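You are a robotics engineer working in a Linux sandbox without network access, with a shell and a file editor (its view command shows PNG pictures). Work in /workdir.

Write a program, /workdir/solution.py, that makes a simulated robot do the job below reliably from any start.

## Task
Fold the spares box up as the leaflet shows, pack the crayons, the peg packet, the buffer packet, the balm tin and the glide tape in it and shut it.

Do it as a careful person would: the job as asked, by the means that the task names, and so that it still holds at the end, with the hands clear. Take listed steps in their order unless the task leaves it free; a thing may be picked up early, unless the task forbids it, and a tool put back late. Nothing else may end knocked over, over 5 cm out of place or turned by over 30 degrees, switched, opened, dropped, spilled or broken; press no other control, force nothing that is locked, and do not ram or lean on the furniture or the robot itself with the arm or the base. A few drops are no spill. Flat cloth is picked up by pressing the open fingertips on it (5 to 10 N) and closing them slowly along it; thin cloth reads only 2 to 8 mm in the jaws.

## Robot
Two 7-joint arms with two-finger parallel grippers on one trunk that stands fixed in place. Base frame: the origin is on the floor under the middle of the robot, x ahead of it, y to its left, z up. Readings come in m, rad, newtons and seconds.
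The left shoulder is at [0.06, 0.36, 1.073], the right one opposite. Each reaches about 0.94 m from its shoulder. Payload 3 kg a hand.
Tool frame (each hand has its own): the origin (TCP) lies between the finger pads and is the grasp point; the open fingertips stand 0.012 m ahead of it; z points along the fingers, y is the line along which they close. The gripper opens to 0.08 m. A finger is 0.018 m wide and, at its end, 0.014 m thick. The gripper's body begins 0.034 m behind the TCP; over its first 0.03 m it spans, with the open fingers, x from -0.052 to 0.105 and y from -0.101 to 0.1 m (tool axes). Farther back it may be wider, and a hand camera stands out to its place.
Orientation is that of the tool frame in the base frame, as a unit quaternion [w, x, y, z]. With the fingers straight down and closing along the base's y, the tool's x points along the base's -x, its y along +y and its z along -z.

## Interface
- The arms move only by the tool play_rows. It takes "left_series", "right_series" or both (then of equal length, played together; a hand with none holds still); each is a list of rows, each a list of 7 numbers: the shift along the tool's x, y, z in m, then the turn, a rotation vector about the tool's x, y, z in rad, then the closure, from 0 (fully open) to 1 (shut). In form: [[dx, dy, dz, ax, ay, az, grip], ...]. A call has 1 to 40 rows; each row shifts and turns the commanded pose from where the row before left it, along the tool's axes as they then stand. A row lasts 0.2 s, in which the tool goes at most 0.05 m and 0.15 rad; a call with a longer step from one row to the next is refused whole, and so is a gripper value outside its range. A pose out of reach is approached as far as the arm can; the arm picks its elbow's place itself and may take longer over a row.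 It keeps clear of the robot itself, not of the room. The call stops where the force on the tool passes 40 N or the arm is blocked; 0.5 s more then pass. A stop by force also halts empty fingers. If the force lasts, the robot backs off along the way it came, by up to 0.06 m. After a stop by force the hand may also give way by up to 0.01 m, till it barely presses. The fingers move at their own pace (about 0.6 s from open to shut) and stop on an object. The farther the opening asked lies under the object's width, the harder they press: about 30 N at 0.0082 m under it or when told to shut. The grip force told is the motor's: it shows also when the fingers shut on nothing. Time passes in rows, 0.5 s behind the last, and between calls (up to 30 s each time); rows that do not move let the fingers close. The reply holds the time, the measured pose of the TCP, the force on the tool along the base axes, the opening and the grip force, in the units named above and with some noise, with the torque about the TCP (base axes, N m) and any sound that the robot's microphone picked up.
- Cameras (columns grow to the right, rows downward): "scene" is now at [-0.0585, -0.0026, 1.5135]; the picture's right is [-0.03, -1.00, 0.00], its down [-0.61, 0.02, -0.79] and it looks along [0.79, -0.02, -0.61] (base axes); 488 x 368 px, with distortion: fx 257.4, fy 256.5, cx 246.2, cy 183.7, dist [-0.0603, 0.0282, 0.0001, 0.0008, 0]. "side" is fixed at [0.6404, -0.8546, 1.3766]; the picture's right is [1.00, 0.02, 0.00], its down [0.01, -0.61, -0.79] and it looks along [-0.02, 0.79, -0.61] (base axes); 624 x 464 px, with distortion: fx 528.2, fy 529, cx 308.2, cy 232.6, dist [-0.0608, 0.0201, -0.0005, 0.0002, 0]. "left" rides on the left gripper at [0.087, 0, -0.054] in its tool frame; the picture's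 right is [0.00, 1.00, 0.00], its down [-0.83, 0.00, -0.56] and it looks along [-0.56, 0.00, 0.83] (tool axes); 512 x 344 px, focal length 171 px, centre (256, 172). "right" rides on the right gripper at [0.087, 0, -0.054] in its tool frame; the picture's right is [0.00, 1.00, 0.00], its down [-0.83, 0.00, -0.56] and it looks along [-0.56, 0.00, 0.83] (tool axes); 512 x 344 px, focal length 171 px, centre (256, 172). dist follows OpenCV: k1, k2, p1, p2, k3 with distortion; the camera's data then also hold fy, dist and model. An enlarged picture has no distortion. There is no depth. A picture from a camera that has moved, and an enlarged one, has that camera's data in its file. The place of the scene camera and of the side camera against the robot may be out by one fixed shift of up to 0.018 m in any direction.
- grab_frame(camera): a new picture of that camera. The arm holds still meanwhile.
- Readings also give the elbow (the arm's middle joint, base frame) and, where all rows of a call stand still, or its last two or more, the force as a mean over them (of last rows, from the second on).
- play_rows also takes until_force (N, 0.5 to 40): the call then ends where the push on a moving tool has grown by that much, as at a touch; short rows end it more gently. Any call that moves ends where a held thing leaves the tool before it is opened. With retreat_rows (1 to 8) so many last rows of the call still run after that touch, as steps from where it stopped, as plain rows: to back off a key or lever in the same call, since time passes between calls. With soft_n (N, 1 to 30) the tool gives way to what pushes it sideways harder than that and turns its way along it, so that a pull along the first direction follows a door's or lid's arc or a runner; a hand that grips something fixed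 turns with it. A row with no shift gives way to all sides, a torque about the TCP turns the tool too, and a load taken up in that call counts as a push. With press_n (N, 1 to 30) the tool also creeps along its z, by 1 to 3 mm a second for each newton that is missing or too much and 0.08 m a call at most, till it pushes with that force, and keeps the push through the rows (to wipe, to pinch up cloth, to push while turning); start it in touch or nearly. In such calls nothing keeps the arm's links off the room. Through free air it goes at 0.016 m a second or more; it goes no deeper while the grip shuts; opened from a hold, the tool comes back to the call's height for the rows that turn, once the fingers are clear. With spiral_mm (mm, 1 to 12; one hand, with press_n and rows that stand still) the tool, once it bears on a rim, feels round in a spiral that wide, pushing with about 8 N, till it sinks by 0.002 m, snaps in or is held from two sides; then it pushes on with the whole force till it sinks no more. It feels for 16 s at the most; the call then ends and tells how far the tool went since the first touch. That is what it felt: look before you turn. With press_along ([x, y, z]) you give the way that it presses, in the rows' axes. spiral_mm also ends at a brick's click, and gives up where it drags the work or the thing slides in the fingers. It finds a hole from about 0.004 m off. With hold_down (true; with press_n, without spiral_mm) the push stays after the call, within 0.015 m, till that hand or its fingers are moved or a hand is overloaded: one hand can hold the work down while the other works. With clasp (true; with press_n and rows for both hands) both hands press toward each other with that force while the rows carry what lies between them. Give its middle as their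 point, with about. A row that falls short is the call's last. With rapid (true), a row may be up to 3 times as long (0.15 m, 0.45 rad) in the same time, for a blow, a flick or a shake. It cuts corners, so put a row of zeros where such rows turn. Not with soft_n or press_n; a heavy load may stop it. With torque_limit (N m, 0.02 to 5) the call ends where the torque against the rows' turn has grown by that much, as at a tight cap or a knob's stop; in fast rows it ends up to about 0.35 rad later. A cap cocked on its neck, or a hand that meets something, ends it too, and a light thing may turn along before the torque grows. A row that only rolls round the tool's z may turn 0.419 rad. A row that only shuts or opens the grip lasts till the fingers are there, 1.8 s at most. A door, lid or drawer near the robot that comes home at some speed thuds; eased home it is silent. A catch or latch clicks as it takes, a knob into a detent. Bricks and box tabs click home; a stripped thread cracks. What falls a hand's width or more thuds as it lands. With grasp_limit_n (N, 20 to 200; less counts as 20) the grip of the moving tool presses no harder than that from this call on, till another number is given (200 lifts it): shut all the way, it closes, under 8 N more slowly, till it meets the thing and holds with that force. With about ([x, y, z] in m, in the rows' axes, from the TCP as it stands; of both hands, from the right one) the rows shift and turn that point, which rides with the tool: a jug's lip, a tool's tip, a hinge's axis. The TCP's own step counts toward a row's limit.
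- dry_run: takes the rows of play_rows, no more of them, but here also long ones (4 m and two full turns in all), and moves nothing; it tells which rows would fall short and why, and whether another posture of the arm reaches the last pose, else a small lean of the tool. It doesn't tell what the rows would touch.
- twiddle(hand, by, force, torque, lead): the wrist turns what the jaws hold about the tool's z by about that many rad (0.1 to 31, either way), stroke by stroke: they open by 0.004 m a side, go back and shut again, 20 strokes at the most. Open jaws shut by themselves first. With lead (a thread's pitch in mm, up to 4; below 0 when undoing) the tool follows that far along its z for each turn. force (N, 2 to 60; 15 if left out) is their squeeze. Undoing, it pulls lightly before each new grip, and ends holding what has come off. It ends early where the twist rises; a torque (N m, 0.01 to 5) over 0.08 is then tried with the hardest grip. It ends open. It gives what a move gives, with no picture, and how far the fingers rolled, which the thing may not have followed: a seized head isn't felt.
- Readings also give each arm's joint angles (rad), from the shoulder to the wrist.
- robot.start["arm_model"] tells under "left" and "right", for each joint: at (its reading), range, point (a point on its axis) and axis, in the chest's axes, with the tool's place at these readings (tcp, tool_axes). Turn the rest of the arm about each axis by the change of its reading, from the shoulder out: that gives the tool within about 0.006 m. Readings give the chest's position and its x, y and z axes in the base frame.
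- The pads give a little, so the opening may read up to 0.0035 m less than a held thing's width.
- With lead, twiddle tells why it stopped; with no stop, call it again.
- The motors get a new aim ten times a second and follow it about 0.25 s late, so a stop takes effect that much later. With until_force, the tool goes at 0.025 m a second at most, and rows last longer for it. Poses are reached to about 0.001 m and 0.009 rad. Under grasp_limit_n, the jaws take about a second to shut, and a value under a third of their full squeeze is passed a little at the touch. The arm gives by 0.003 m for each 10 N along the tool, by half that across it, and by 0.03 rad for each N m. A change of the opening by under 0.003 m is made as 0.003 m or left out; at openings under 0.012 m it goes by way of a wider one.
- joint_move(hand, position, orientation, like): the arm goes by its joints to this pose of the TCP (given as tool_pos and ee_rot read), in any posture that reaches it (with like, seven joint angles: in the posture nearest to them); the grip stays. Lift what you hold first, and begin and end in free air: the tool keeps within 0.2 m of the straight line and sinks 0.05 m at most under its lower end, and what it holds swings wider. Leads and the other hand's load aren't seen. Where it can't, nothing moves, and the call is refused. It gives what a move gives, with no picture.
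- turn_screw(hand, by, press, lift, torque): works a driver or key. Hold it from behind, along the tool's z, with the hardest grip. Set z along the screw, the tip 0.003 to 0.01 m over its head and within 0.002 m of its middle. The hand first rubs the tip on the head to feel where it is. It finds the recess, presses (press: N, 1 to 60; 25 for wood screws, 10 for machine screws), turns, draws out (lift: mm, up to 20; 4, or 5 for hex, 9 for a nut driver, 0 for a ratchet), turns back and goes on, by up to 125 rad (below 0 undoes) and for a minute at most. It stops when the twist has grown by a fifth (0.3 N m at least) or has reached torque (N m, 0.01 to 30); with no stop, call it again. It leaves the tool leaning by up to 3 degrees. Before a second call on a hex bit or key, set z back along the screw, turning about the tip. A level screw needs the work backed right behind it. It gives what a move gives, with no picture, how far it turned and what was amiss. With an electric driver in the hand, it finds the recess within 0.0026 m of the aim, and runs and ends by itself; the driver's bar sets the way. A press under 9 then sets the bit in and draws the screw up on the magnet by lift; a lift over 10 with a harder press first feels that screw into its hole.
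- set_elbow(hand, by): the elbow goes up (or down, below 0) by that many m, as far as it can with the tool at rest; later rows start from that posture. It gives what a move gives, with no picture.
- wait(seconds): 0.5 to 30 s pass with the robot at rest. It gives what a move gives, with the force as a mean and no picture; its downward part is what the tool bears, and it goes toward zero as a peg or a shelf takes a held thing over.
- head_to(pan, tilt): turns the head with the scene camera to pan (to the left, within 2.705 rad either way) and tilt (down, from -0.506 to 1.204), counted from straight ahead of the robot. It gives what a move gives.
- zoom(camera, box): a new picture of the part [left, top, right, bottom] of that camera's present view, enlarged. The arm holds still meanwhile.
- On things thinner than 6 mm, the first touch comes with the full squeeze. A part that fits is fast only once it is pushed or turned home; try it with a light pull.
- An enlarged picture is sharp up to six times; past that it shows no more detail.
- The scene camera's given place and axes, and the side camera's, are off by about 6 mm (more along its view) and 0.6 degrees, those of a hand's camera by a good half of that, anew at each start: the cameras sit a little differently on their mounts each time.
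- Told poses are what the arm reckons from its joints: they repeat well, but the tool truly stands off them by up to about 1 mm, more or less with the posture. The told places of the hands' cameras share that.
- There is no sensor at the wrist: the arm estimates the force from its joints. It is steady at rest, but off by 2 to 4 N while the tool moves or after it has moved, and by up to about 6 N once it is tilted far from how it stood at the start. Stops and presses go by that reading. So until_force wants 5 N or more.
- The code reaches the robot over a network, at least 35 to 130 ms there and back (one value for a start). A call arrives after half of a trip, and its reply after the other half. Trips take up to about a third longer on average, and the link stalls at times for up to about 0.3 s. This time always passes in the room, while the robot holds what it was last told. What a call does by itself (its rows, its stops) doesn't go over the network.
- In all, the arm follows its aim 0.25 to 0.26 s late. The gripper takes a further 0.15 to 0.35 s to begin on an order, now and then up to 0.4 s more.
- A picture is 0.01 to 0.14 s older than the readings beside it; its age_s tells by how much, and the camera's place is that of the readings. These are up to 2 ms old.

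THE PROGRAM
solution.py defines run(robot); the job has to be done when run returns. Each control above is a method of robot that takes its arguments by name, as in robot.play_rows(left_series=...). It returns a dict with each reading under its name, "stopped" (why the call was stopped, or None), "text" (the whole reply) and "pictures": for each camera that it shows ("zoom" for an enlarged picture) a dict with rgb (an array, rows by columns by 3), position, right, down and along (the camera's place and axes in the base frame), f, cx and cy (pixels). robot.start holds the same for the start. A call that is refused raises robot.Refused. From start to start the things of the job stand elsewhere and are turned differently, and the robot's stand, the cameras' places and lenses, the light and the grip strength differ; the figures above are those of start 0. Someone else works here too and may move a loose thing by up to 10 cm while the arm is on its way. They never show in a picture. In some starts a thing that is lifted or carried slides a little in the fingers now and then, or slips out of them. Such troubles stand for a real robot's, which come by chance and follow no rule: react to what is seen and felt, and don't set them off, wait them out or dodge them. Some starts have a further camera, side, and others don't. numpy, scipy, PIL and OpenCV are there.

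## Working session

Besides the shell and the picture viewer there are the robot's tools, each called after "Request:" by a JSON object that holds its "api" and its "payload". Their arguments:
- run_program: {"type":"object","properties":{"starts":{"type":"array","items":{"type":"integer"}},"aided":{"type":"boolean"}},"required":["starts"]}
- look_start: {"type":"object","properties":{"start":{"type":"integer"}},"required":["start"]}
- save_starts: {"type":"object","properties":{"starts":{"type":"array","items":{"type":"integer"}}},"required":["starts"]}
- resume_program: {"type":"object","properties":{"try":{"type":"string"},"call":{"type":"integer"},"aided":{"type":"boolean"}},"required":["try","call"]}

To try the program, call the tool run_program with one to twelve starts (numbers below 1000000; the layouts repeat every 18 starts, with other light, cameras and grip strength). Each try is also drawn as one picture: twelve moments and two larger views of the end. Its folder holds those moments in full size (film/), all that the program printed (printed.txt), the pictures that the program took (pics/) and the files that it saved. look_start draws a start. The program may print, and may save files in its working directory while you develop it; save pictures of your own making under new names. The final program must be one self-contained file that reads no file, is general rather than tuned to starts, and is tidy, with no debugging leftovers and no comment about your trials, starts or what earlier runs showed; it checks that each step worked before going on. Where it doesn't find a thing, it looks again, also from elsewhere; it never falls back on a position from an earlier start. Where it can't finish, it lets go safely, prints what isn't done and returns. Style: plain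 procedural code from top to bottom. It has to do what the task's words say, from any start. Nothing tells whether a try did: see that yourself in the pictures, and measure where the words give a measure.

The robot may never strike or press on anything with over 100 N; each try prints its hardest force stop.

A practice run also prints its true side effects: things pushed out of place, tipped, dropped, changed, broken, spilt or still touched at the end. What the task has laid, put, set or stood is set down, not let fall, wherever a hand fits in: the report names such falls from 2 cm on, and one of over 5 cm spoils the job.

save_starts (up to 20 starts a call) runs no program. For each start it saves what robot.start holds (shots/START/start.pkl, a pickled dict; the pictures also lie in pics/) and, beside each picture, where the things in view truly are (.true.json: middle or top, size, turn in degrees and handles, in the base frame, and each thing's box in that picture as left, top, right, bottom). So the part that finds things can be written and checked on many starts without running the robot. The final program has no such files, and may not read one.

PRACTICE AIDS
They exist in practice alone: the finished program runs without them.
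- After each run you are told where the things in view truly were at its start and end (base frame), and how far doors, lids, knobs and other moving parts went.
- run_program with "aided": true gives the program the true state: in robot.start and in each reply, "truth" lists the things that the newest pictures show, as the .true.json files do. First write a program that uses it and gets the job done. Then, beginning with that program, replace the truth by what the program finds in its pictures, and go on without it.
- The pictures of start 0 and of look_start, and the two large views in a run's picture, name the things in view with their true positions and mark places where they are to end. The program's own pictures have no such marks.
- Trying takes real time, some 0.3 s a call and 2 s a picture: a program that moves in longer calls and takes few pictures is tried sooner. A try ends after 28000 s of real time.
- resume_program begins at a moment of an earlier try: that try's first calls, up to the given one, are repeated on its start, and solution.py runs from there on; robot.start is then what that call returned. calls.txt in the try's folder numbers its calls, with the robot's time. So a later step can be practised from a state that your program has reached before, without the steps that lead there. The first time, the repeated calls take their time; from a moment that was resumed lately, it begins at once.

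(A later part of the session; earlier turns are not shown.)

```bash
cd /workdir; ls; cat lib2.py; echo ------; cat ops.py
```

```text
L
col.py
kin.py
lib0.py
lib1.py
lib2.py
mont.py
ops.py
pics
runs
shots
solution.py
start0
vis.py
w
import numpy as np
from scipy.spatial.transform import Rotation as Ro
np.set_printoptions(precision=3,suppress=True,linewidth=200)
S={}
HANDS=('left','right')
LOG=open('log.txt','w')
def log(*a): print(*a,file=LOG,flush=True)
DOWN=np.diag([-1.,1,-1])
def sind(a): return np.sin(np.radians(a))
def cosd(a): return np.cos(np.radians(a))
def rotz(a): return Ro.from_rotvec([0,0,a],degrees=True).as_matrix()
def axes(q): return Ro.from_rotvec([q[4],-q[3],0],degrees=True).as_matrix()@rotz(q[5])@DOWN
def measured(h,near=0):
    r=S['r']; w,x,y,z=r[h+'_ee_rot']; R=Ro.from_quat([x,y,z,w]).as_matrix()
    n=np.hypot(R[0,2],R[1,2]); lean=R[:2,2]/max(n,1e-9)*np.degrees(np.arctan2(n,-R[2,2]))
    M=axes([0,0,0,*lean,0]).T@R; yaw=-np.degrees(np.arctan2(M[1,0],M[0,0]))
    yaw=near+(yaw-near+180)%360-180
    return np.array([*(1000*np.array(r[h+'_tool_pos'])),*lean,yaw,1000*r[h+'_width']])
def init(robot,yaws=(0,0),n=0):
    S['robot']=robot; S['r']=robot.start; S['n']=n; S['T']={}
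    for h,y in zip(HANDS,yaws):
        S[h]=measured(h,y)
        if S[h][6]>79: S[h][6]=80
        if robot.start[h+'_gripper_force']>5: S[h][6]=0
def rep(hs,tag=''):
    r=S['r']; out=[]
    for h in hs:
        m=measured(h,S[h][5]); e=m-S[h]
        out.append(f"{h[0].upper()} e{np.round(e[:3],1)} F{np.round(r[h+'_ft_force'],0)} q{joints(h)}"+(f" rot{np.round(e[3:6],0)}" if abs(e[3:6]).max()>1.2 else '')+(f" w{m[6]:.1f}" if abs(e[6])>1 else ''))
    extra=[l[:230] for l in r['text'].split('\n') if not l.startswith(('left_','right_','time_s','chest','head pan','left joints','right joints'))]
    log(f"#{S['n']}",tag,*out,*extra)
def move(left=None,right=None,v=30,w=7,tag='',quiet=False,**kw):
    """left/right: lists of poses [x,y,z mm, lean x, lean y, yaw deg, opening mm]"""
    ways={h:np.vstack([S[h],q]) for h,q in (('left',left),('right',right)) if q is not None}
    legs=len(next(iter(ways.values())))-1
    rows={h:[] for h in ways}
    for k in range(legs):
        n=max(max(np.linalg.norm(q[k+1,:3]-q[k,:3])/v,np.linalg.norm(q[k+1,3:6]-q[k,3:6])/w) for q in ways.values())
        n=max(1,int(np.ceil(n-1e-6)))
        for h,q in ways.items():
            st=np.linspace(q[k],q[k+1],n+1)
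            for a,b in zip(st,st[1:]):
                R=axes(a)
                rows[h].append([*map(float,R.T@(b[:3]-a[:3])/1000),*map(float,Ro.from_matrix(R.T@axes(b)).as_rotvec()),float(np.clip(1-b[6]/80,0,1))])
    N=len(next(iter(rows.values())))
    for i in range(0,N,40):
        S['r']=S['robot'].play_rows(**{h+'_series':rows[h][i:i+40] for h in rows},**kw); S['n']+=1
        if S['r']['stopped']: break
    for h,q in ways.items(): S[h]=q[-1].copy()
    bad=S['r']['stopped'] or 'out of reach' in S['r']['text'] or 'would meet' in S['r']['text']
    if bad or not quiet: rep(ways,tag)
    if bad or 'until_force' in kw:
        far=max(np.linalg.norm(measured(h)[:3]-S[h][:3]) for h in ways)
        for h in ways: S[h][:6]=measured(h,S[h][5])[:6]
        if bad and 'until_force' not in kw and far>8: raise SystemExit('stopped')
    return S['r']
def go(h,*q,**kw): return move(**{h:list(q)},**kw)
def wait(s=0.5):
    S['r']=S['robot'].wait(seconds=s); S['n']+=1
def look(cam='side',box=None):
    r=S['robot'].grab_frame(camera=cam) if box is None else S['robot'].zoom(camera=cam,box=box); S['n']+=1
    S['r']={**S['r'],'truth':r.get('truth',[])}
    return r
SH={'left side':'sN','right side':'sF','left front ear':'eNf','right front ear':'eFf','left back ear':'eNb','right back ear':'eFb','front wall':'h1','wall top':'h2','inner wall':'h3','back wall':'h4','lid':'h5','lid flap':'flap','left lid wing':'wN','right lid wing':'wF'}
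def ang(*names):
    T={SH.get(t['name'].replace('spares box ',''),t['name']):t for t in S['r'].get('truth',[])}
    b=T.get('spares box')
    log('   ',' '.join(f"{n}={T[n]['now']}" for n in (names or SH.values()) if n in T),[b[k] for k in('centre','yaw','tilt')] if b else '')
def frame(x,y,yaw): S['o']=np.array([x,y,740.]); S['yaw']=yaw
def refit():
    T={t['name']:t for t in S['r']['truth']}; b=T['spares box']; yaw=b['yaw']
    for n,Y in (('spares box lid flap',301),('spares box inner wall',-145),('spares box lid',137.5)):
        if n in T and abs(T[n]['pivot'][2]-0.741)<0.003:
            d=(np.array(T[n]['pivot'])-b['centre'])*np.sign(Y); yaw=np.degrees(np.arctan2(-d[0],d[1])); break
    frame(b['centre'][0]*1000,b['centre'][1]*1000,yaw); log('   frame',S['o'],round(yaw,1))
def at(P,lean=(0,0),yaw=0,w=0,off=(0,0,12)):
    """pose with the tool point off at the box point P"""
    B=rotz(S['yaw']); q=np.array([0,0,0,*(B[:2,:2]@lean),yaw+S['yaw'],w],float)
    q[:3]=S['o']+B@np.array(P,float)-axes(q)@np.array(off,float)
    return q
def low(P,lean=(0,0),yaw=0,w=0):
    q=at(P,lean,yaw,w); R=axes(q); q[2]+=9*abs(R[2,0])+(w/2+14)*abs(R[2,1]); return q
def touch(P,n,lean=(0,0),yaw=0):
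    """pose of shut fingers whose tip bears on the box point P of a face with outward normal n"""
    R=axes(at(P,lean,yaw)); d=-R.T@rotz(S['yaw'])@np.array(n,float)
    return at(P,lean,yaw,0,(9*np.clip(d[0]*4,-1,1),14*np.clip(d[1]*4,-1,1),12))
def up(q,dz): q=np.array(q,float); q[2]+=dz; return q
def wid(q,w): q=np.array(q,float); q[6]=w; return q
PARK={'left':np.array([450,330,1000,0,0,0,0.]),'right':np.array([450,-400,1000,0,0,0,0.])}
def park(h,dz=120):
    q=up(S[h],dz); go(h,q,PARK[h],v=45,w=8,quiet=True)
def force(h): return np.array(S['r'][h+'_ft_force'])
def hold(h,P,lean,yaw,w=0,push=22,z=3):
    go(h,low([P[0],P[1],130],lean,yaw,w),low([P[0],P[1],z+12],lean,yaw,w),v=40,w=8,quiet=True)
    go(h,low([P[0],P[1],z+3],lean,yaw,w),v=4,quiet=True); F0=force(h)
    q=low([P[0],P[1],z-7],lean,yaw,w); d=q[:2]-[60,360 if h=='left' else -360]; q[:2]-=1.8*d/np.linalg.norm(d)
    go(h,q,v=4,quiet=True)
    for k in range(2):
        F=force(h)-F0; q=S[h].copy(); dz=np.clip((push-F[2])/2.6,-4,4)
        q[2]-=dz; q[:2]+=np.clip(F[:2]/5,-2,2)-0.25*dz*d/np.linalg.norm(d)
        go(h,q,v=4,quiet=k==0,tag=f'hold F0{np.round(F0)}')
def sync(h): S[h][:6]=measured(h,S[h][5])[:6]
def unpress(h,dz=100):
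    go(h,up(S[h],dz),quiet=True); sync(h)
def joints(h): return np.round(np.degrees(S['r'][h+'_joint angles'])).astype(int)
def hover(h,q,z=900):
    if S[h][2]<z-20: go(h,up(S[h],z-S[h][2]),v=40,quiet=True)
    q=np.array(q,float); q[2]=max(q[2],z); s=1 if h=='right' else -1
    wr=q[:3]-200*axes(q)[:,2]
    az=np.arctan2(s*wr[1]+360,wr[0]-60); x,y,zz,w=Ro.from_matrix(axes(q)).as_quat()
    like=[az,0.2,0,2.0,0,1.0,float(np.clip(az-s*np.radians(q[5]),-3.6,2.0))]
    S['r']=S['robot'].joint_move(hand=h,position=list(q[:3]/1000),orientation=[w,x,y,zz],like=like); S['n']+=1
    S[h][:6]=q[:6]; log('   hover',h,joints(h),np.round(measured(h,q[5])[:6]-q[:6],1),S['r']['stopped'] or '')
def park(h,dz=0): hover(h,PARK[h])
_hold=hold
def hold(h,P,lean,yaw,w=0,push=22,z=3):
    hover(h,low([P[0],P[1],130],lean,yaw,w)); _hold(h,P,lean,yaw,w,push,z)
------
A=('sN','sF','eNf','eFf','eNb','eFb')
def drag(x,y,yaw):
    P={'left':((0,220),(0,-10),-90),'right':((0,-40),(0,10),90)}
    def both(z): return {h:[low([*p,z],l,a)] for h,(p,l,a) in P.items()}
    move(**both(120),v=40,w=8,quiet=True); move(**both(10),quiet=True); move(**both(-2),v=4,quiet=True)
    frame(x,y,yaw); move(**both(-2),v=8); move(**both(5),v=4,quiet=True); move(**both(80),quiet=True)
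def tiltop(top=52):
    park('right',40)
    hold('left',(118,131),(0,0),-180,80,push=26)
    lean=(28,14)
    def E(a,r=244,dz=0): return at([96-r*cosd(a),-20,r*sind(a)+dz],lean,0,0,(-9,0,-6))
    go('right',E(0,280,100),E(0,280,-10),E(0,244,-10),v=40,quiet=True)
    go('right',*[E(a) for a in np.linspace(0,top,11)],v=10,tag='T'); wait(5); ang('sF','wF')
    go('right',*[E(a) for a in np.linspace(top,24,5)],v=10,quiet=True); ang('sF','wF')
    go('left',up(S['left'],16),v=4,quiet=True); go('left',up(S['left'],100),quiet=True)
    go('right',*[E(a) for a in np.linspace(24,0,5)],E(0,244,-10),v=8,quiet=True); ang('sF','wF')
    go('right',E(0,280,-10),E(0,280,100),quiet=True)
def arc(s,X0,Y,a,r,lean,yaw):
    u=np.array([s*cosd(a),0,sind(a)]); n=np.array([s*sind(a),0,-cosd(a)])
    return touch(np.array([s*X0,Y,1.5])+r*u+1.5*n,n,lean,yaw)
def insist(h,n,tag='',dwell=8):
    goal=S[h].copy(); n=rotz(S['yaw'])@np.array(n)
    for i in range(3):
        q=S[h].copy(); q[:3]+=n*np.clip((goal[:3]-measured(h)[:3])@n,-5,5)
        if np.linalg.norm(force(h))>26: break
        go(h,q,v=3,tag=tag,quiet=i<2)
    wait(dwell)
def farpush(X0,H,Y,top=150,h='right',lean=(-8,15),yaw=180):
    def Q(a):
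        if a<80:
            e=np.array([X0+H*cosd(a)+1.5*sind(a),Y,1.5+H*sind(a)-1.5*cosd(a)])
            d=min(14,e[2]-6)
            return at(e-[0.04*(80-a),0,0],lean,yaw,0,(-9,0,12-d))
        return arc(1,X0,Y,a,H-11,lean,yaw)
    q=Q(14); out=q.copy(); out[0]+=12
    go(h,up(out,120),up(out,10),v=40,w=8,quiet=True); go(h,out,q,v=4,quiet=True)
    go(h,*[Q(a) for a in (20,30,40)],v=4,tag='far 40'); ang('sF','wF')
    go(h,*[Q(a) for a in (50,60,70,90,100)],*[Q(a) for a in np.linspace(110,top,5)],v=5,quiet=True)
    insist(h,[sind(top),0,-cosd(top)],'far top'); ang('sF','wF','eFf','eFb')
    go(h,*[Q(a) for a in np.linspace(top,85,5)],Q(70),v=8,quiet=True)
    q=S[h].copy(); q[0]+=8; go(h,q,up(q,60),quiet=True); ang('sF','wF','eFf','eFb')
def nearpush(X0,H,Y,top=150,h='left',lean=(48,-10),yaw=0):
    def Q(a): return arc(-1,X0,Y,a,H-11,lean,yaw)
    q=Q(-25); out=q.copy(); out[0]-=40
    go(h,up(out,140),out,q,v=40,w=8,quiet=True)
    go(h,*[Q(a) for a in np.linspace(-10,top,13)],v=6,quiet=True)
    insist(h,[-sind(top),0,-cosd(top)],'near top'); ang('sN','wN','eNf','eNb')
    go(h,*[Q(a) for a in np.linspace(top,70,6)],v=8,quiet=True)
    q=S[h].copy(); q[0]-=20; go(h,q,up(q,80),quiet=True); ang('sN','wN','eNf','eNb')
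def ear(s,e,sig,top=145,h='right',lean=(0,10),yaw=90,hg=34,r=40):
    u=np.array([s*cosd(sig),0,sind(sig)]); m=np.array([-s*sind(sig),0,cosd(sig)]); Y=np.array([0,e,0.])
    def Q(a):
        d=Y*cosd(a)+m*sind(a); n=Y*sind(a)-m*cosd(a)
        return touch(np.array([s*96,1+e*83,1.5])+hg*u+r*d+1.5*n,n,lean,yaw)
    q=Q(-55)
    go(h,up(q,60),q,v=30,w=8,quiet=True)
    go(h,*[Q(a) for a in np.linspace(-40,top,13)],v=7,tag='ear'); wait(4); ang(*A)
    go(h,*[Q(a) for a in np.linspace(top-15,60,6)],up(Q(60),60),v=10,quiet=True); ang(*A)
N=('h1','h2','h3','sN','sF','eNf','eFf')
def frontlift(top=90):
    h='right'; lean=(20,40); yaw=90
    def Q(a,X=-84,r=98):
        u=np.array([0,-cosd(a),sind(a)]); n=np.array([0,-sind(a),-cosd(a)])
        return touch(np.array([X,-86.5,1.5])+r*u+1.5*n,n,lean,yaw)
    q=Q(-6,-84,100); out=q.copy(); out[0]-=25; out[1]-=10
    go(h,up(out,120),out,v=40,w=8,quiet=True); go(h,q,v=6,quiet=True)
    go(h,*[Q(a) for a in np.linspace(5,top,9)],v=8,tag='front top'); wait(4); ang(*N)
    go(h,*[Q(a) for a in np.linspace(top-10,30,5)],v=12,quiet=True)
    q=S[h].copy(); q[1]-=25; go(h,q,up(q,100),quiet=True); ang(*N)
def roll(w=34):
    h='right'
    def back(Y,z,t=12): return at([0,Y,z],(0,t),0,w,(0,w/2+14,12))
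    def Q1(a,r=92): return back(-86.5-r*cosd(a)-1.5*sind(a),1.5+r*sind(a)-1.5*cosd(a))
    def Q2(a,r=42): return back(-86.5-r*cosd(a)-1.5*sind(a),53+r*sind(a)-1.5*cosd(a))
    q=Q1(35); q[1]-=20
    go(h,up(q,80),q,v=40,w=8,quiet=True)
    go(h,*[Q1(a) for a in (40,55,70,85)],v=8,tag='roll 85'); ang(*N)
    for a in (110,135,155,175):
        go(h,Q2(a-10),Q2(a),v=6,tag=f'roll {a}'); ang(*N)
    def outer(z,t,ww=w): return at([0,-88.5,z],(0,t),0,ww,(0,-ww/2,12))
    for z,t in ((42,10),(30,5),(18,0)):
        go(h,outer(z,t),v=3,tag=f'down {z}'); ang(*N)
    for ww in (28,22,16,12,8,4):
        go(h,outer(18,0,ww),outer(18,0,ww),outer(18,0,ww),v=3,tag=f'squeeze {ww}'); ang(*N)
    go(h,wid(S[h],30),wid(S[h],30),wid(S[h],30),quiet=True); go(h,up(S[h],100),quiet=True); ang()
def earp(s,e,h,sig=85,top=148,r=44,hg=36,a0=-13,w=0):
    u=np.array([s*cosd(sig),0,sind(sig)]); m=np.array([-s*sind(sig),0,cosd(sig)]); Y=np.array([0,e,0.])
    def Q(a,w):
        return at(np.array([s*96.5,1+e*83,1.5])+hg*u+r*(Y*cosd(a)+m*sind(a)),(-s*(90-sig),0),s*e*(a-90),w,(0,0,0))
    q=Q(a0,40)
    go(h,up(q,70),v=40,w=8,quiet=True); go(h,q,v=15,quiet=True); go(h,Q(a0,w),tag='pinch',grasp_limit_n=20); ang(*A)
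    go(h,*[Q(a,w) for a in np.linspace(a0,90,14)[1:]],v=8,w=8,tag='ear 90');ang(*A)
    go(h,*[Q(a,w) for a in np.linspace(90,top,9)[1:]],v=8,w=8,tag='ear top'); wait(8); ang(*A)
    go(h,*[Q(a,w) for a in np.linspace(top,86,9)[1:]],v=8,w=8,quiet=True); go(h,Q(86,24),quiet=True); go(h,up(S[h],70),quiet=True); ang(*A)
L=('h4','h5','flap','wN','wF')
def yarc(e,Y0,X,a,r,lean,yaw,z0=1.5):
    u=np.array([0,e*cosd(a),sind(a)]); n=np.array([0,e*sind(a),-cosd(a)])
    return touch(np.array([X,Y0,z0])+r*u+1.5*n,n,lean,yaw)
def edgelift(Y0,X,r,top,h='left',lean=(20,-40),yaw=-90,dwell=4):
    def Q(a): return yarc(1,Y0,X,a,r,lean,yaw)
    q=Q(0); q[2]-=12; out=q.copy(); out[0]-=25; out[1]+=25
    go(h,up(out,140),out,v=40,w=8,quiet=True); go(h,q,v=6,quiet=True)
    go(h,*[Q(a) for a in np.linspace(0,top,9)],v=8,tag='lift top'); wait(dwell); ang(*L)
    go(h,*[Q(a) for a in np.linspace(top-10,top*0.4,5)],v=12,quiet=True)
    q=S[h].copy(); q[1]+=25; go(h,q,up(q,100),quiet=True); ang(*L)
def flappush(top=150,h='left',lean=(0,-20),yaw=-90):
    def Q(a):
        if a<70:
            e=np.array([0,301+44*cosd(a)+1.5*sind(a),1.5+44*sind(a)-1.5*cosd(a)])
            return at(e,lean,yaw,0,(-9,0,12-min(12,e[2]-6)))
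        return yarc(1,301,0,a,33,lean,yaw)
    q=Q(25); out=q.copy(); out[1]+=12
    go(h,up(out,100),up(out,10),v=40,w=8,quiet=True); go(h,out,q,v=4,quiet=True)
    go(h,*[Q(a) for a in (35,45,55,65,80,90,100)],*[Q(a) for a in np.linspace(110,top,5)],v=5,quiet=True)
    insist(h,[0,sind(top),-cosd(top)],'flap top'); ang(*L)
    go(h,*[Q(a) for a in np.linspace(top,75,6)],v=8,quiet=True)
    q=S[h].copy(); q[1]+=10; go(h,q,up(q,60),quiet=True); ang(*L)
def nearpush2(X0,H,Y,top,h,holder,lean=(48,0),yaw=0):
    def Q(a): return arc(-1,X0,Y,a,H-11,lean,yaw)
    q=Q(-25); out=q.copy(); out[0]-=40
    hover(h,out); go(h,out,v=40,w=8,quiet=True)
    hold(*holder)
    go(h,q,*[Q(a) for a in np.linspace(-10,top,13)],v=6,quiet=True)
    insist(h,[-sind(top),0,-cosd(top)],'near top'); ang('sN','wN','eNf','eNb')
    go(h,*[Q(a) for a in np.linspace(top,60,6)],v=8,quiet=True)
    unpress(holder[0],130); go(holder[0],at([0,330 if h=='right' else -200,200],(0,0),holder[3]/2),quiet=True)
    q=S[h].copy(); q[0]-=20; go(h,q,up(q,120),quiet=True); ang('sN','wN','eNf','eNb')
def winglift(top=65,h='left',lean=(22,-38),yaw=-90,Y=274,r=30):
    def Q(a):
        u=np.array([-cosd(a),0,sind(a)]); n=np.array([-sind(a),0,-cosd(a)])
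        return at(np.array([-92,Y,1.5])+r*u+1.5*n,lean,yaw,0,(0,np.clip(a/40,0,1)*14,12))
    q=Q(0); q[2]-=12; out=q.copy(); out[0]-=15; out[1]+=35
    go(h,up(out,140),out,v=40,w=8,quiet=True); go(h,q,v=6,quiet=True); ang(*L)
    for a in np.linspace(0,top,4): go(h,Q(a),v=6,tag=f'wing {a:.0f}'); ang(*L)
    wait(4)
    go(h,*[Q(a) for a in np.linspace(top-10,top*0.4,4)],v=8,quiet=True)
    q=S[h].copy(); q[1]+=25; q[0]-=15; go(h,q,up(q,80),quiet=True); ang(*L)
def wingpush(top=135,h='left',lean=(18,-10),yaw=-90,Y=262):
    def Q(a):
        if a<80:
            e=np.array([-92-42*cosd(a)-1.5*sind(a),Y,1.5+42*sind(a)-1.5*cosd(a)])
            return at(e,lean,yaw,0,(0,14,12-min(12,e[2]-6)))
        return arc(-1,92,Y,a,31,lean,yaw)
    q=Q(20); out=q.copy(); out[0]-=12
    go(h,up(out,80),up(out,10),v=40,w=8,quiet=True); go(h,out,q,v=4,quiet=True)
    go(h,*[Q(a) for a in (30,40,50)],v=4,tag='wing 50'); ang(*L)
    go(h,*[Q(a) for a in (60,70,90,100)],*[Q(a) for a in np.linspace(110,top,4)],v=5,quiet=True)
    insist(h,[-sind(top),0,-cosd(top)],'wing top'); ang(*L)
    go(h,*[Q(a) for a in np.linspace(top,70,6)],v=8,quiet=True)
    q=S[h].copy(); q[0]-=8; go(h,q,up(q,60),quiet=True); ang(*L)
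def nearpush3(X0,H,Y,top,h,holder,lean=(28,0),yaw=0):
    def Q(a):
        if a<85-lean[0]:
            e=np.array([-X0-H*cosd(a)-1.5*sind(a),Y,1.5+H*sind(a)-1.5*cosd(a)])
            return at(e+[0.04*(80-a),0,0],lean,yaw,0,(-9,0,-2))
        return arc(-1,X0,Y,a,H-11,lean,yaw)
    q=Q(0); q[2]-=12; out=q.copy(); out[0]-=20
    hover(h,out); go(h,out,v=40,w=8,quiet=True)
    hold(*holder)
    go(h,q,Q(0),v=4,tag='0'); ang('sN','wN','h5')
    go(h,*[Q(a) for a in (10,20,30)],v=4,tag='30'); ang('sN','wN','h5')
    go(h,*[Q(a) for a in (40,50,70,90)],v=5,tag='90'); ang('sN','wN','h5')
    go(h,*[Q(a) for a in np.linspace(100,top,5)],v=5,quiet=True)
    insist(h,[-sind(top),0,-cosd(top)],'near top'); ang('sN','wN','eNf','eNb')
    go(h,*[Q(a) for a in np.linspace(top,70,6)],v=8,quiet=True)
    q=S[h].copy(); q[0]-=20; go(h,q,up(q,80),quiet=True); ang('sN','wN','eNf','eNb')
def flappush2(top=150,h='left',lean=(0,-17),yaw=-90,X=-62):
    def Q(a):
        if a<68:
            e=np.array([X,301+44*cosd(a)+1.5*sind(a)-0.04*(80-a),1.5+44*sind(a)-1.5*cosd(a)])
            return at(e,lean,yaw,0,(-9,0,-1))
        return yarc(1,301,X,a,33,lean,yaw)
    q=Q(0); q[2]-=3; out=q.copy(); out[1]+=15
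    hover(h,out); go(h,up(out,20),v=30,quiet=True); go(h,out,q,Q(0),v=4,tag='flap 0'); ang(*L)
    go(h,*[Q(a) for a in (10,20,30)],v=4,tag='flap 30'); ang(*L)
    go(h,*[Q(a) for a in (40,50,60,80,90,100)],*[Q(a) for a in np.linspace(110,top,5)],v=5,quiet=True)
    insist(h,[0,sind(top),-cosd(top)],'flap top'); ang(*L)
    go(h,*[Q(a) for a in np.linspace(top,85,6)],v=8,quiet=True)
    q=S[h].copy(); q[1]+=10; go(h,q,up(q,60),quiet=True); ang(*L)
def lidlift(top=88,h='left',lean=(20,-40),yaw=-90,X=-72):
    def Q(a): return yarc(1,86.5,X,a,203,lean,yaw)
    q=Q(0); q[2]-=10; out=q.copy(); out[1]+=35
    hover(h,out); go(h,out,v=40,w=8,quiet=True); go(h,q,v=6,tag='under')
    go(h,*[Q(a) for a in np.linspace(0,top,12)],v=10,tag='lift top'); wait(8); ang(*L)
    go(h,*[Q(a) for a in np.linspace(top-10,45,5)],v=12,quiet=True)
    q=S[h].copy(); q[1]+=35; go(h,q,up(q,60),quiet=True); ang(*L)
def lidpose(h4,t,r,lean,X=0,yaw=-90):
    P=np.array([X,86.5+51*cosd(h4)+r*cosd(t),1.5+51*sind(h4)+r*sind(t)]); n=np.array([0,sind(t),-cosd(t)])
    d=180-t+lean
    return at(P+n*(1.5+9*abs(sind(d)))+np.sign(d)*9*(1-cosd(d))*np.array([0,cosd(t),sind(t)]),(0,lean),yaw)
def backstop(lean=36,Y=-91):
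    h='right'
    def Q(z): return at([0,Y,z],(0,lean),90,60)
    hover(h,Q(150)); go(h,Q(66),quiet=True); go(h,Q(56),v=4,quiet=True); F0=force(h); go(h,Q(47),v=4,tag='backstop')
```

```bash
cd /workdir; tail -n 60 solution.py; ls runs | tail -5; cat L; cat mont.py; cat vis.py; cat kin.py
```

```text
    go(h,*[Q(a) for a in np.linspace(top,70,6)],v=8,quiet=True)
    q=S[h].copy(); q[0]-=8; go(h,q,up(q,60),quiet=True); ang(*L)
def nearpush3(X0,H,Y,top,h,holder,lean=(28,0),yaw=0):
    def Q(a):
        if a<85-lean[0]:
            e=np.array([-X0-H*cosd(a)-1.5*sind(a),Y,1.5+H*sind(a)-1.5*cosd(a)])
            return at(e+[0.04*(80-a),0,0],lean,yaw,0,(-9,0,-2))
        return arc(-1,X0,Y,a,H-11,lean,yaw)
    q=Q(0); q[2]-=12; out=q.copy(); out[0]-=20
    hover(h,out); go(h,out,v=40,w=8,quiet=True)
    hold(*holder)
    go(h,q,Q(0),v=4,tag='0'); ang('sN','wN','h5')
    go(h,*[Q(a) for a in (10,20,30)],v=4,tag='30'); ang('sN','wN','h5')
    go(h,*[Q(a) for a in (40,50,70,90)],v=5,tag='90'); ang('sN','wN','h5')
    go(h,*[Q(a) for a in np.linspace(100,top,5)],v=5,quiet=True)
    insist(h,[-sind(top),0,-cosd(top)],'near top'); ang('sN','wN','eNf','eNb')
    go(h,*[Q(a) for a in np.linspace(top,70,6)],v=8,quiet=True)
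    q=S[h].copy(); q[0]-=20; go(h,q,up(q,80),quiet=True); ang('sN','wN','eNf','eNb')
def flappush2(top=150,h='left',lean=(0,-17),yaw=-90,X=-62):
    def Q(a):
        if a<68:
            e=np.array([X,301+44*cosd(a)+1.5*sind(a)-0.04*(80-a),1.5+44*sind(a)-1.5*cosd(a)])
            return at(e,lean,yaw,0,(-9,0,-1))
        return yarc(1,301,X,a,33,lean,yaw)
    q=Q(0); q[2]-=3; out=q.copy(); out[1]+=15
    hover(h,out); go(h,up(out,20),v=30,quiet=True); go(h,out,q,Q(0),v=4,tag='flap 0'); ang(*L)
    go(h,*[Q(a) for a in (10,20,30)],v=4,tag='flap 30'); ang(*L)
    go(h,*[Q(a) for a in (40,50,60,80,90,100)],*[Q(a) for a in np.linspace(110,top,5)],v=5,quiet=True)
    insist(h,[0,sind(top),-cosd(top)],'flap top'); ang(*L)
    go(h,*[Q(a) for a in np.linspace(top,85,6)],v=8,quiet=True)
    q=S[h].copy(); q[1]+=10; go(h,q,up(q,60),quiet=True); ang(*L)
def lidlift(top=88,h='left',lean=(20,-40),yaw=-90,X=-72):
    def Q(a): return yarc(1,86.5,X,a,203,lean,yaw)
    q=Q(0); q[2]-=10; out=q.copy(); out[1]+=35
    hover(h,out); go(h,out,v=40,w=8,quiet=True); go(h,q,v=6,tag='under')
    go(h,*[Q(a) for a in np.linspace(0,top,12)],v=10,tag='lift top'); wait(8); ang(*L)
    go(h,*[Q(a) for a in np.linspace(top-10,45,5)],v=12,quiet=True)
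    q=S[h].copy(); q[1]+=35; go(h,q,up(q,60),quiet=True); ang(*L)
def lidpose(h4,t,r,lean,X=0,yaw=-90):
    P=np.array([X,86.5+51*cosd(h4)+r*cosd(t),1.5+51*sind(h4)+r*sind(t)]); n=np.array([0,sind(t),-cosd(t)])
    d=180-t+lean
    return at(P+n*(1.5+9*abs(sind(d)))+np.sign(d)*9*(1-cosd(d))*np.array([0,cosd(t),sind(t)]),(0,lean),yaw)
def backstop(lean=36,Y=-91):
    h='right'
    def Q(z): return at([0,Y,z],(0,lean),90,60)
    hover(h,Q(150)); go(h,Q(66),quiet=True); go(h,Q(56),v=4,quiet=True); F0=force(h); go(h,Q(47),v=4,tag='backstop')
def run(robot):
    init(robot,(0,0),250); frame(567.5,-130.5,2.0)
    backstop(); h='left'
    q=lidpose(34,34,143,-50); out=q.copy(); out[1]+=35; out[2]-=5
    hover(h,out); go(h,out,v=30,quiet=True); go(h,q,v=8,tag='under'); ang(*L)
    go(h,*[lidpose(a,a+5,143,-50) for a in (45,55,65,75,85)],v=10,tag='90'); ang(*L)
    go(h,*[lidpose(87,t,143,-45) for a,t in enumerate((100,110,120,130,140))],v=10,tag='140'); wait(6); ang(*L)
    go(h,*[lidpose(a,t,143,-45) for a,t in ((80,125),(70,110),(60,95),(50,80))],v=12,quiet=True)
    q=S[h].copy(); q[1]+=30; go(h,q,quiet=True); ang(*L)
    q=lidpose(45,80,95,-50); out=q.copy(); out[1]+=15
    go(h,out,q,v=10,tag='again'); ang(*L)
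    for a,t,l in ((60,100,-50),(75,120,-45),(80,140,-35),(80,150,-28),(80,158,-25),(80,164,-22),(81,169,-22),(85,174,-22),(88,178,-22),(90,181,-22)):
        go(h,lidpose(a,t,95,l),v=6,tag=f'{a} {t}'); ang(*L)
    look('side',[150,150,450,370])
042_start2
043_start2
044_start2
045_start2
046_start2
#!/bin/bash
# print log of the latest run
d=$(ls -d runs/* | sort -t/ -k2 -n | tail -1); echo $d
sed -e "s/'//g" -e 's/left /l /g; s/right /r /g' -e 's/  */ /g' $d/log.txt | cut -c1-${1:-260}
import sys,glob
from PIL import Image, ImageDraw
# usage: mont.py cols scale files...
cols=int(sys.argv[1]); sc=float(sys.argv[2]); fs=sys.argv[3:]
ims=[Image.open(f).convert('RGB') for f in fs]
w=max(i.width for i in ims); h=max(i.height for i in ims)
w,h=int(w*sc),int(h*sc)
im=Image.new('RGB',(w*cols,h*((len(ims)+cols-1)//cols)))
for k,(i,f) in enumerate(zip(ims,fs)):
    i=i.resize((int(i.width*sc),int(i.height*sc)),Image.LANCZOS)
    ImageDraw.Draw(i).text((3,3),f.split('/')[-1][:-4],fill=(255,255,0))
    im.paste(i,((k%cols)*w,(k//cols)*h))
im.save('w/a.png')
import numpy as np, cv2, json
from PIL import Image
def load(f):
    c=json.load(open(f[:-4]+'.json')); c={k:(np.array(v) if isinstance(v,list) else v) for k,v in c.items()}
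    c['rgb']=np.array(Image.open(f).convert('RGB')); return c
def proj(c,P):
    d=np.asarray(P)-c['position']; z=d@c['along']; x=d@c['right']/z; y=d@c['down']/z
    if 'dist' in c:
        k1,k2,p1,p2,k3=c['dist']; r2=x*x+y*y; s=1+k1*r2+k2*r2*r2+k3*r2**3
        x,y=x*s+2*p1*x*y+p2*(r2+2*x*x),y*s+p1*(r2+2*y*y)+2*p2*x*y
    return np.stack([c['cx']+c['f']*x,c['cy']+c.get('fy',c['f'])*y],-1)
def ortho(c,o,ex,ey,w,h,res):
    u,v=np.meshgrid(np.arange(w)*res,np.arange(h)*res)
    P=np.array(o)+u[...,None]*np.array(ex)+v[...,None]*np.array(ey)
    uv=proj(c,P).astype(np.float32)
    return cv2.remap(c['rgb'],uv[...,0],uv[...,1],cv2.INTER_CUBIC)
import numpy as np, pickle
from scipy.spatial.transform import Rotation as Ro
np.set_printoptions(precision=3,suppress=True,linewidth=200)
ST=pickle.load(open('/workdir/shots/2/start.pkl','rb')); AM=ST['arm_model']
CH=np.array([0,0,1.073])
DOWN=np.diag([-1.,1,-1])
def rot(ax,deg):
    v={'x':[1,0,0],'y':[0,1,0],'z':[0,0,1]}[ax] if isinstance(ax,str) else ax
    v=np.array(v,float); return Ro.from_rotvec(v/np.linalg.norm(v)*np.radians(deg)).as_matrix()
def rod(a,t):
    K=np.array([[0,-a[2],a[1]],[a[2],0,-a[0]],[-a[1],a[0],0]]); return np.eye(3)+np.sin(t)*K+(1-np.cos(t))*K@K
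M={h:{k:np.array(v,float) for k,v in AM[h].items()} for h in AM}
for h in M:
    M[h]['axis']/=np.linalg.norm(M[h]['axis'],axis=1)[:,None]
def fk(h,q):
    m=M[h]; R=np.eye(3); t=np.zeros(3); P=[];A=[]
    for i in range(7):
        P.append(R@m['point'][i]+t); A.append(R@m['axis'][i])
        Ri=rod(m['axis'][i],q[i]-m['at'][i]); t=R@(m['point'][i]-Ri@m['point'][i])+t; R=R@Ri
    p=R@m['tcp']+t
    P=np.array(P);A=np.array(A)
    J=np.vstack([np.cross(A,p-P).T,A.T])
    return p+CH,R@m['tool_axes'].T,J,P+CH
def ik(h,p,R,q0=None,it=100):
    m=M[h]; q=np.array(m['at'] if q0 is None else q0,float); lo,hi=m['range'].T
    for k in range(it):
        pc,Rc,J,P=fk(h,q)
        e=np.r_[p-pc,0.3*Ro.from_matrix(R@Rc.T).as_rotvec()]
        if np.linalg.norm(e)<2e-4: break
        J=J*np.array([1,1,1,.3,.3,.3])[:,None]
        w=np.ones(7)
        for _ in range(2):
            Jw=J*w; dq=w*(Jw.T@np.linalg.solve(Jw@Jw.T+4e-4*np.eye(6),e))
            w=np.where(((q<=lo+1e-6)&(dq<0))|((q>=hi-1e-6)&(dq>0)),0,w)
        q=np.clip(q+dq*min(1,0.25/np.abs(dq).max()),lo,hi)
    return q,np.linalg.norm(e)
def tilt(az,t,yaw=0):
    "fingers lean by t deg toward azimuth az"
    a=np.radians(az); return rot([np.sin(a),-np.cos(a),0],t)@rot('z',yaw)@DOWN
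if __name__=='__main__':
    for h,pts in (('right',[(0.5,-0.12,0.74),(0.65,-0.25,0.77),(0.65,-0.1,0.77),(0.8,-0.12,0.76)]),('left',[(0.5,-0.08,0.74),(0.65,0,0.77),(0.65,-0.15,0.77),(0.65,0.2,0.77),(0.8,-0.05,0.76)])):
        for p in pts:
            out=[]
            for az in range(0,360,45):
                q=None;last=None
                for t in range(0,95,5):
                    q,e=ik(h,np.array(p),tilt(az,t),q,40)
                    if e<1e-3: last=t; first=t if 'f%d'%az not in locals() else first
                    elif last is not None: break
                out.append((az,last))
            print(h,p,out)
```

```bash
cd /workdir; ls runs/046_start2 runs/046_start2/film runs/046_start2/pics; ls w pics; ./L 200 | tail -40
```

```text
runs/046_start2:
calls.txt
film
film.png
log.txt
pics
printed.txt
solution.py

runs/046_start2/film:
00_476s.png
01_476s.png
02_502s.png
03_502s.png
04_530s.png
05_530s.png
06_561s.png
07_561s.png
08_593s.png
09_593s.png
10_618s.png
11_618s.png

runs/046_start2/pics:
305_side.json
305_side.png
pics:

w:
a.png
all_scene.png
b.png
map.py
o.py
t.py
runs/046_start2
 hover r [ -35 18 42 132 40 39 -118] [ 0.4 -0.1 0.1 -0. -0.1 -0. ] 
#254 backstop R e[ 0.7 -0.3 3.9] F[-2. 1. 15.] q[ -31 34 38 130 37 27 -123]
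 hover l [ -43 24 54 134 57 37 -129] [ 0. 0.3 -0.5 -0.1 0.1 -0. ] 
#257 under L e[ 0.5 -0.6 0.2] F[0. 1. 0.] q[ -36 34 52 131 57 28 -131]
 h5=-0.2 flap=89.5 wN=80.1 wF=77.5 [[0.567, -0.131, 0.742], 2.0, 0]
#258 90 L e[ 0.4 -0.4 -0.4] F[0. 2. 2.] q[ -19 30 56 122 55 22 -111]
 h5=6.8 flap=89.5 wN=80.1 wF=77.5 [[0.567, -0.131, 0.742], 2.0, 1]
#259 140 L e[ 1.1 5.2 14.1] F[-9. 19. 33.] q[ 4 41 43 108 41 14 -93]
 h5=40.4 flap=89.5 wN=77.2 wF=74.9 [[0.57, -0.133, 0.745], 2.0, 2]
 h5=20.5 flap=89.5 wN=77.3 wF=75.1 [[0.569, -0.133, 0.741], 2.0, 0]
#263 again L e[-0.3 -0.2 -0.9] F[-0. 1. 0.] q[ -25 37 55 125 58 19 -122]
 h4=54.0 h5=20.5 flap=89.5 wN=77.3 wF=75.1 [[0.569, -0.133, 0.741], 2.0, 0]
#264 60 100 L e[ 0.7 -0.8 -1.1] F[-1. 1. 0.] q[ -18 39 54 121 56 17 -117]
 h4=70.6 h5=24.2 flap=89.5 wN=77.3 wF=75.1 [[0.569, -0.133, 0.741], 2.0, 0]
#265 75 120 L e[ 0.1 -0.6 -0.5] F[0. 3. 1.] q[ -5 39 46 116 49 15 -106]
 h4=86.0 h5=29.1 flap=89.5 wN=77.3 wF=75.1 [[0.569, -0.133, 0.741], 2.0, 0]
#266 80 140 L e[2.5 4.2 4.2] F[-4. 13. 13.] q[ 13 37 29 111 36 18 -87]
 h4=90.6 h5=40.8 flap=89.5 wN=77.1 wF=74.9 [[0.571, -0.135, 0.742], 1.0, 0]
#267 80 150 L e[ 7.4 8.7 18.5] F[2. 3. 4.] q[ 22 36 20 108 29 21 -77] stops so far: 1, the hardest at 49 N stopped in row 3 (l hand): the force on the tool passed its limit at 49 N (the readings are f
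```

View /workdir/start0/pics/000_side.png

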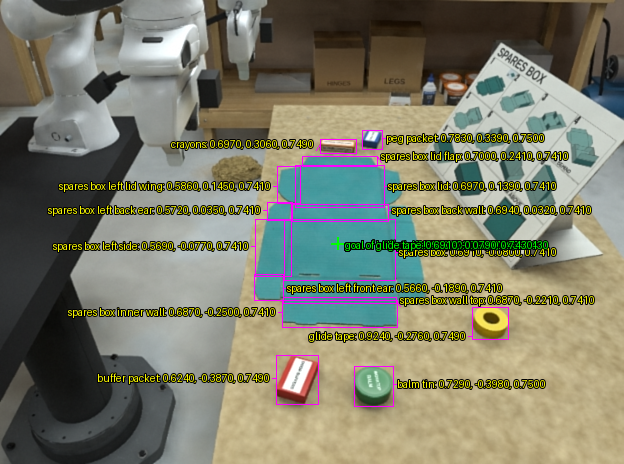

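```bash
cd /workdir; python mont.py 2 0.8 runs/046_start2/film/10_618s.png runs/046_start2/film/11_618s.png runs/046_start2/pics/305_side.png; cat runs/046_start2/printed.txt | tail -30 | cut -c1-400
```

```text
stopped
```

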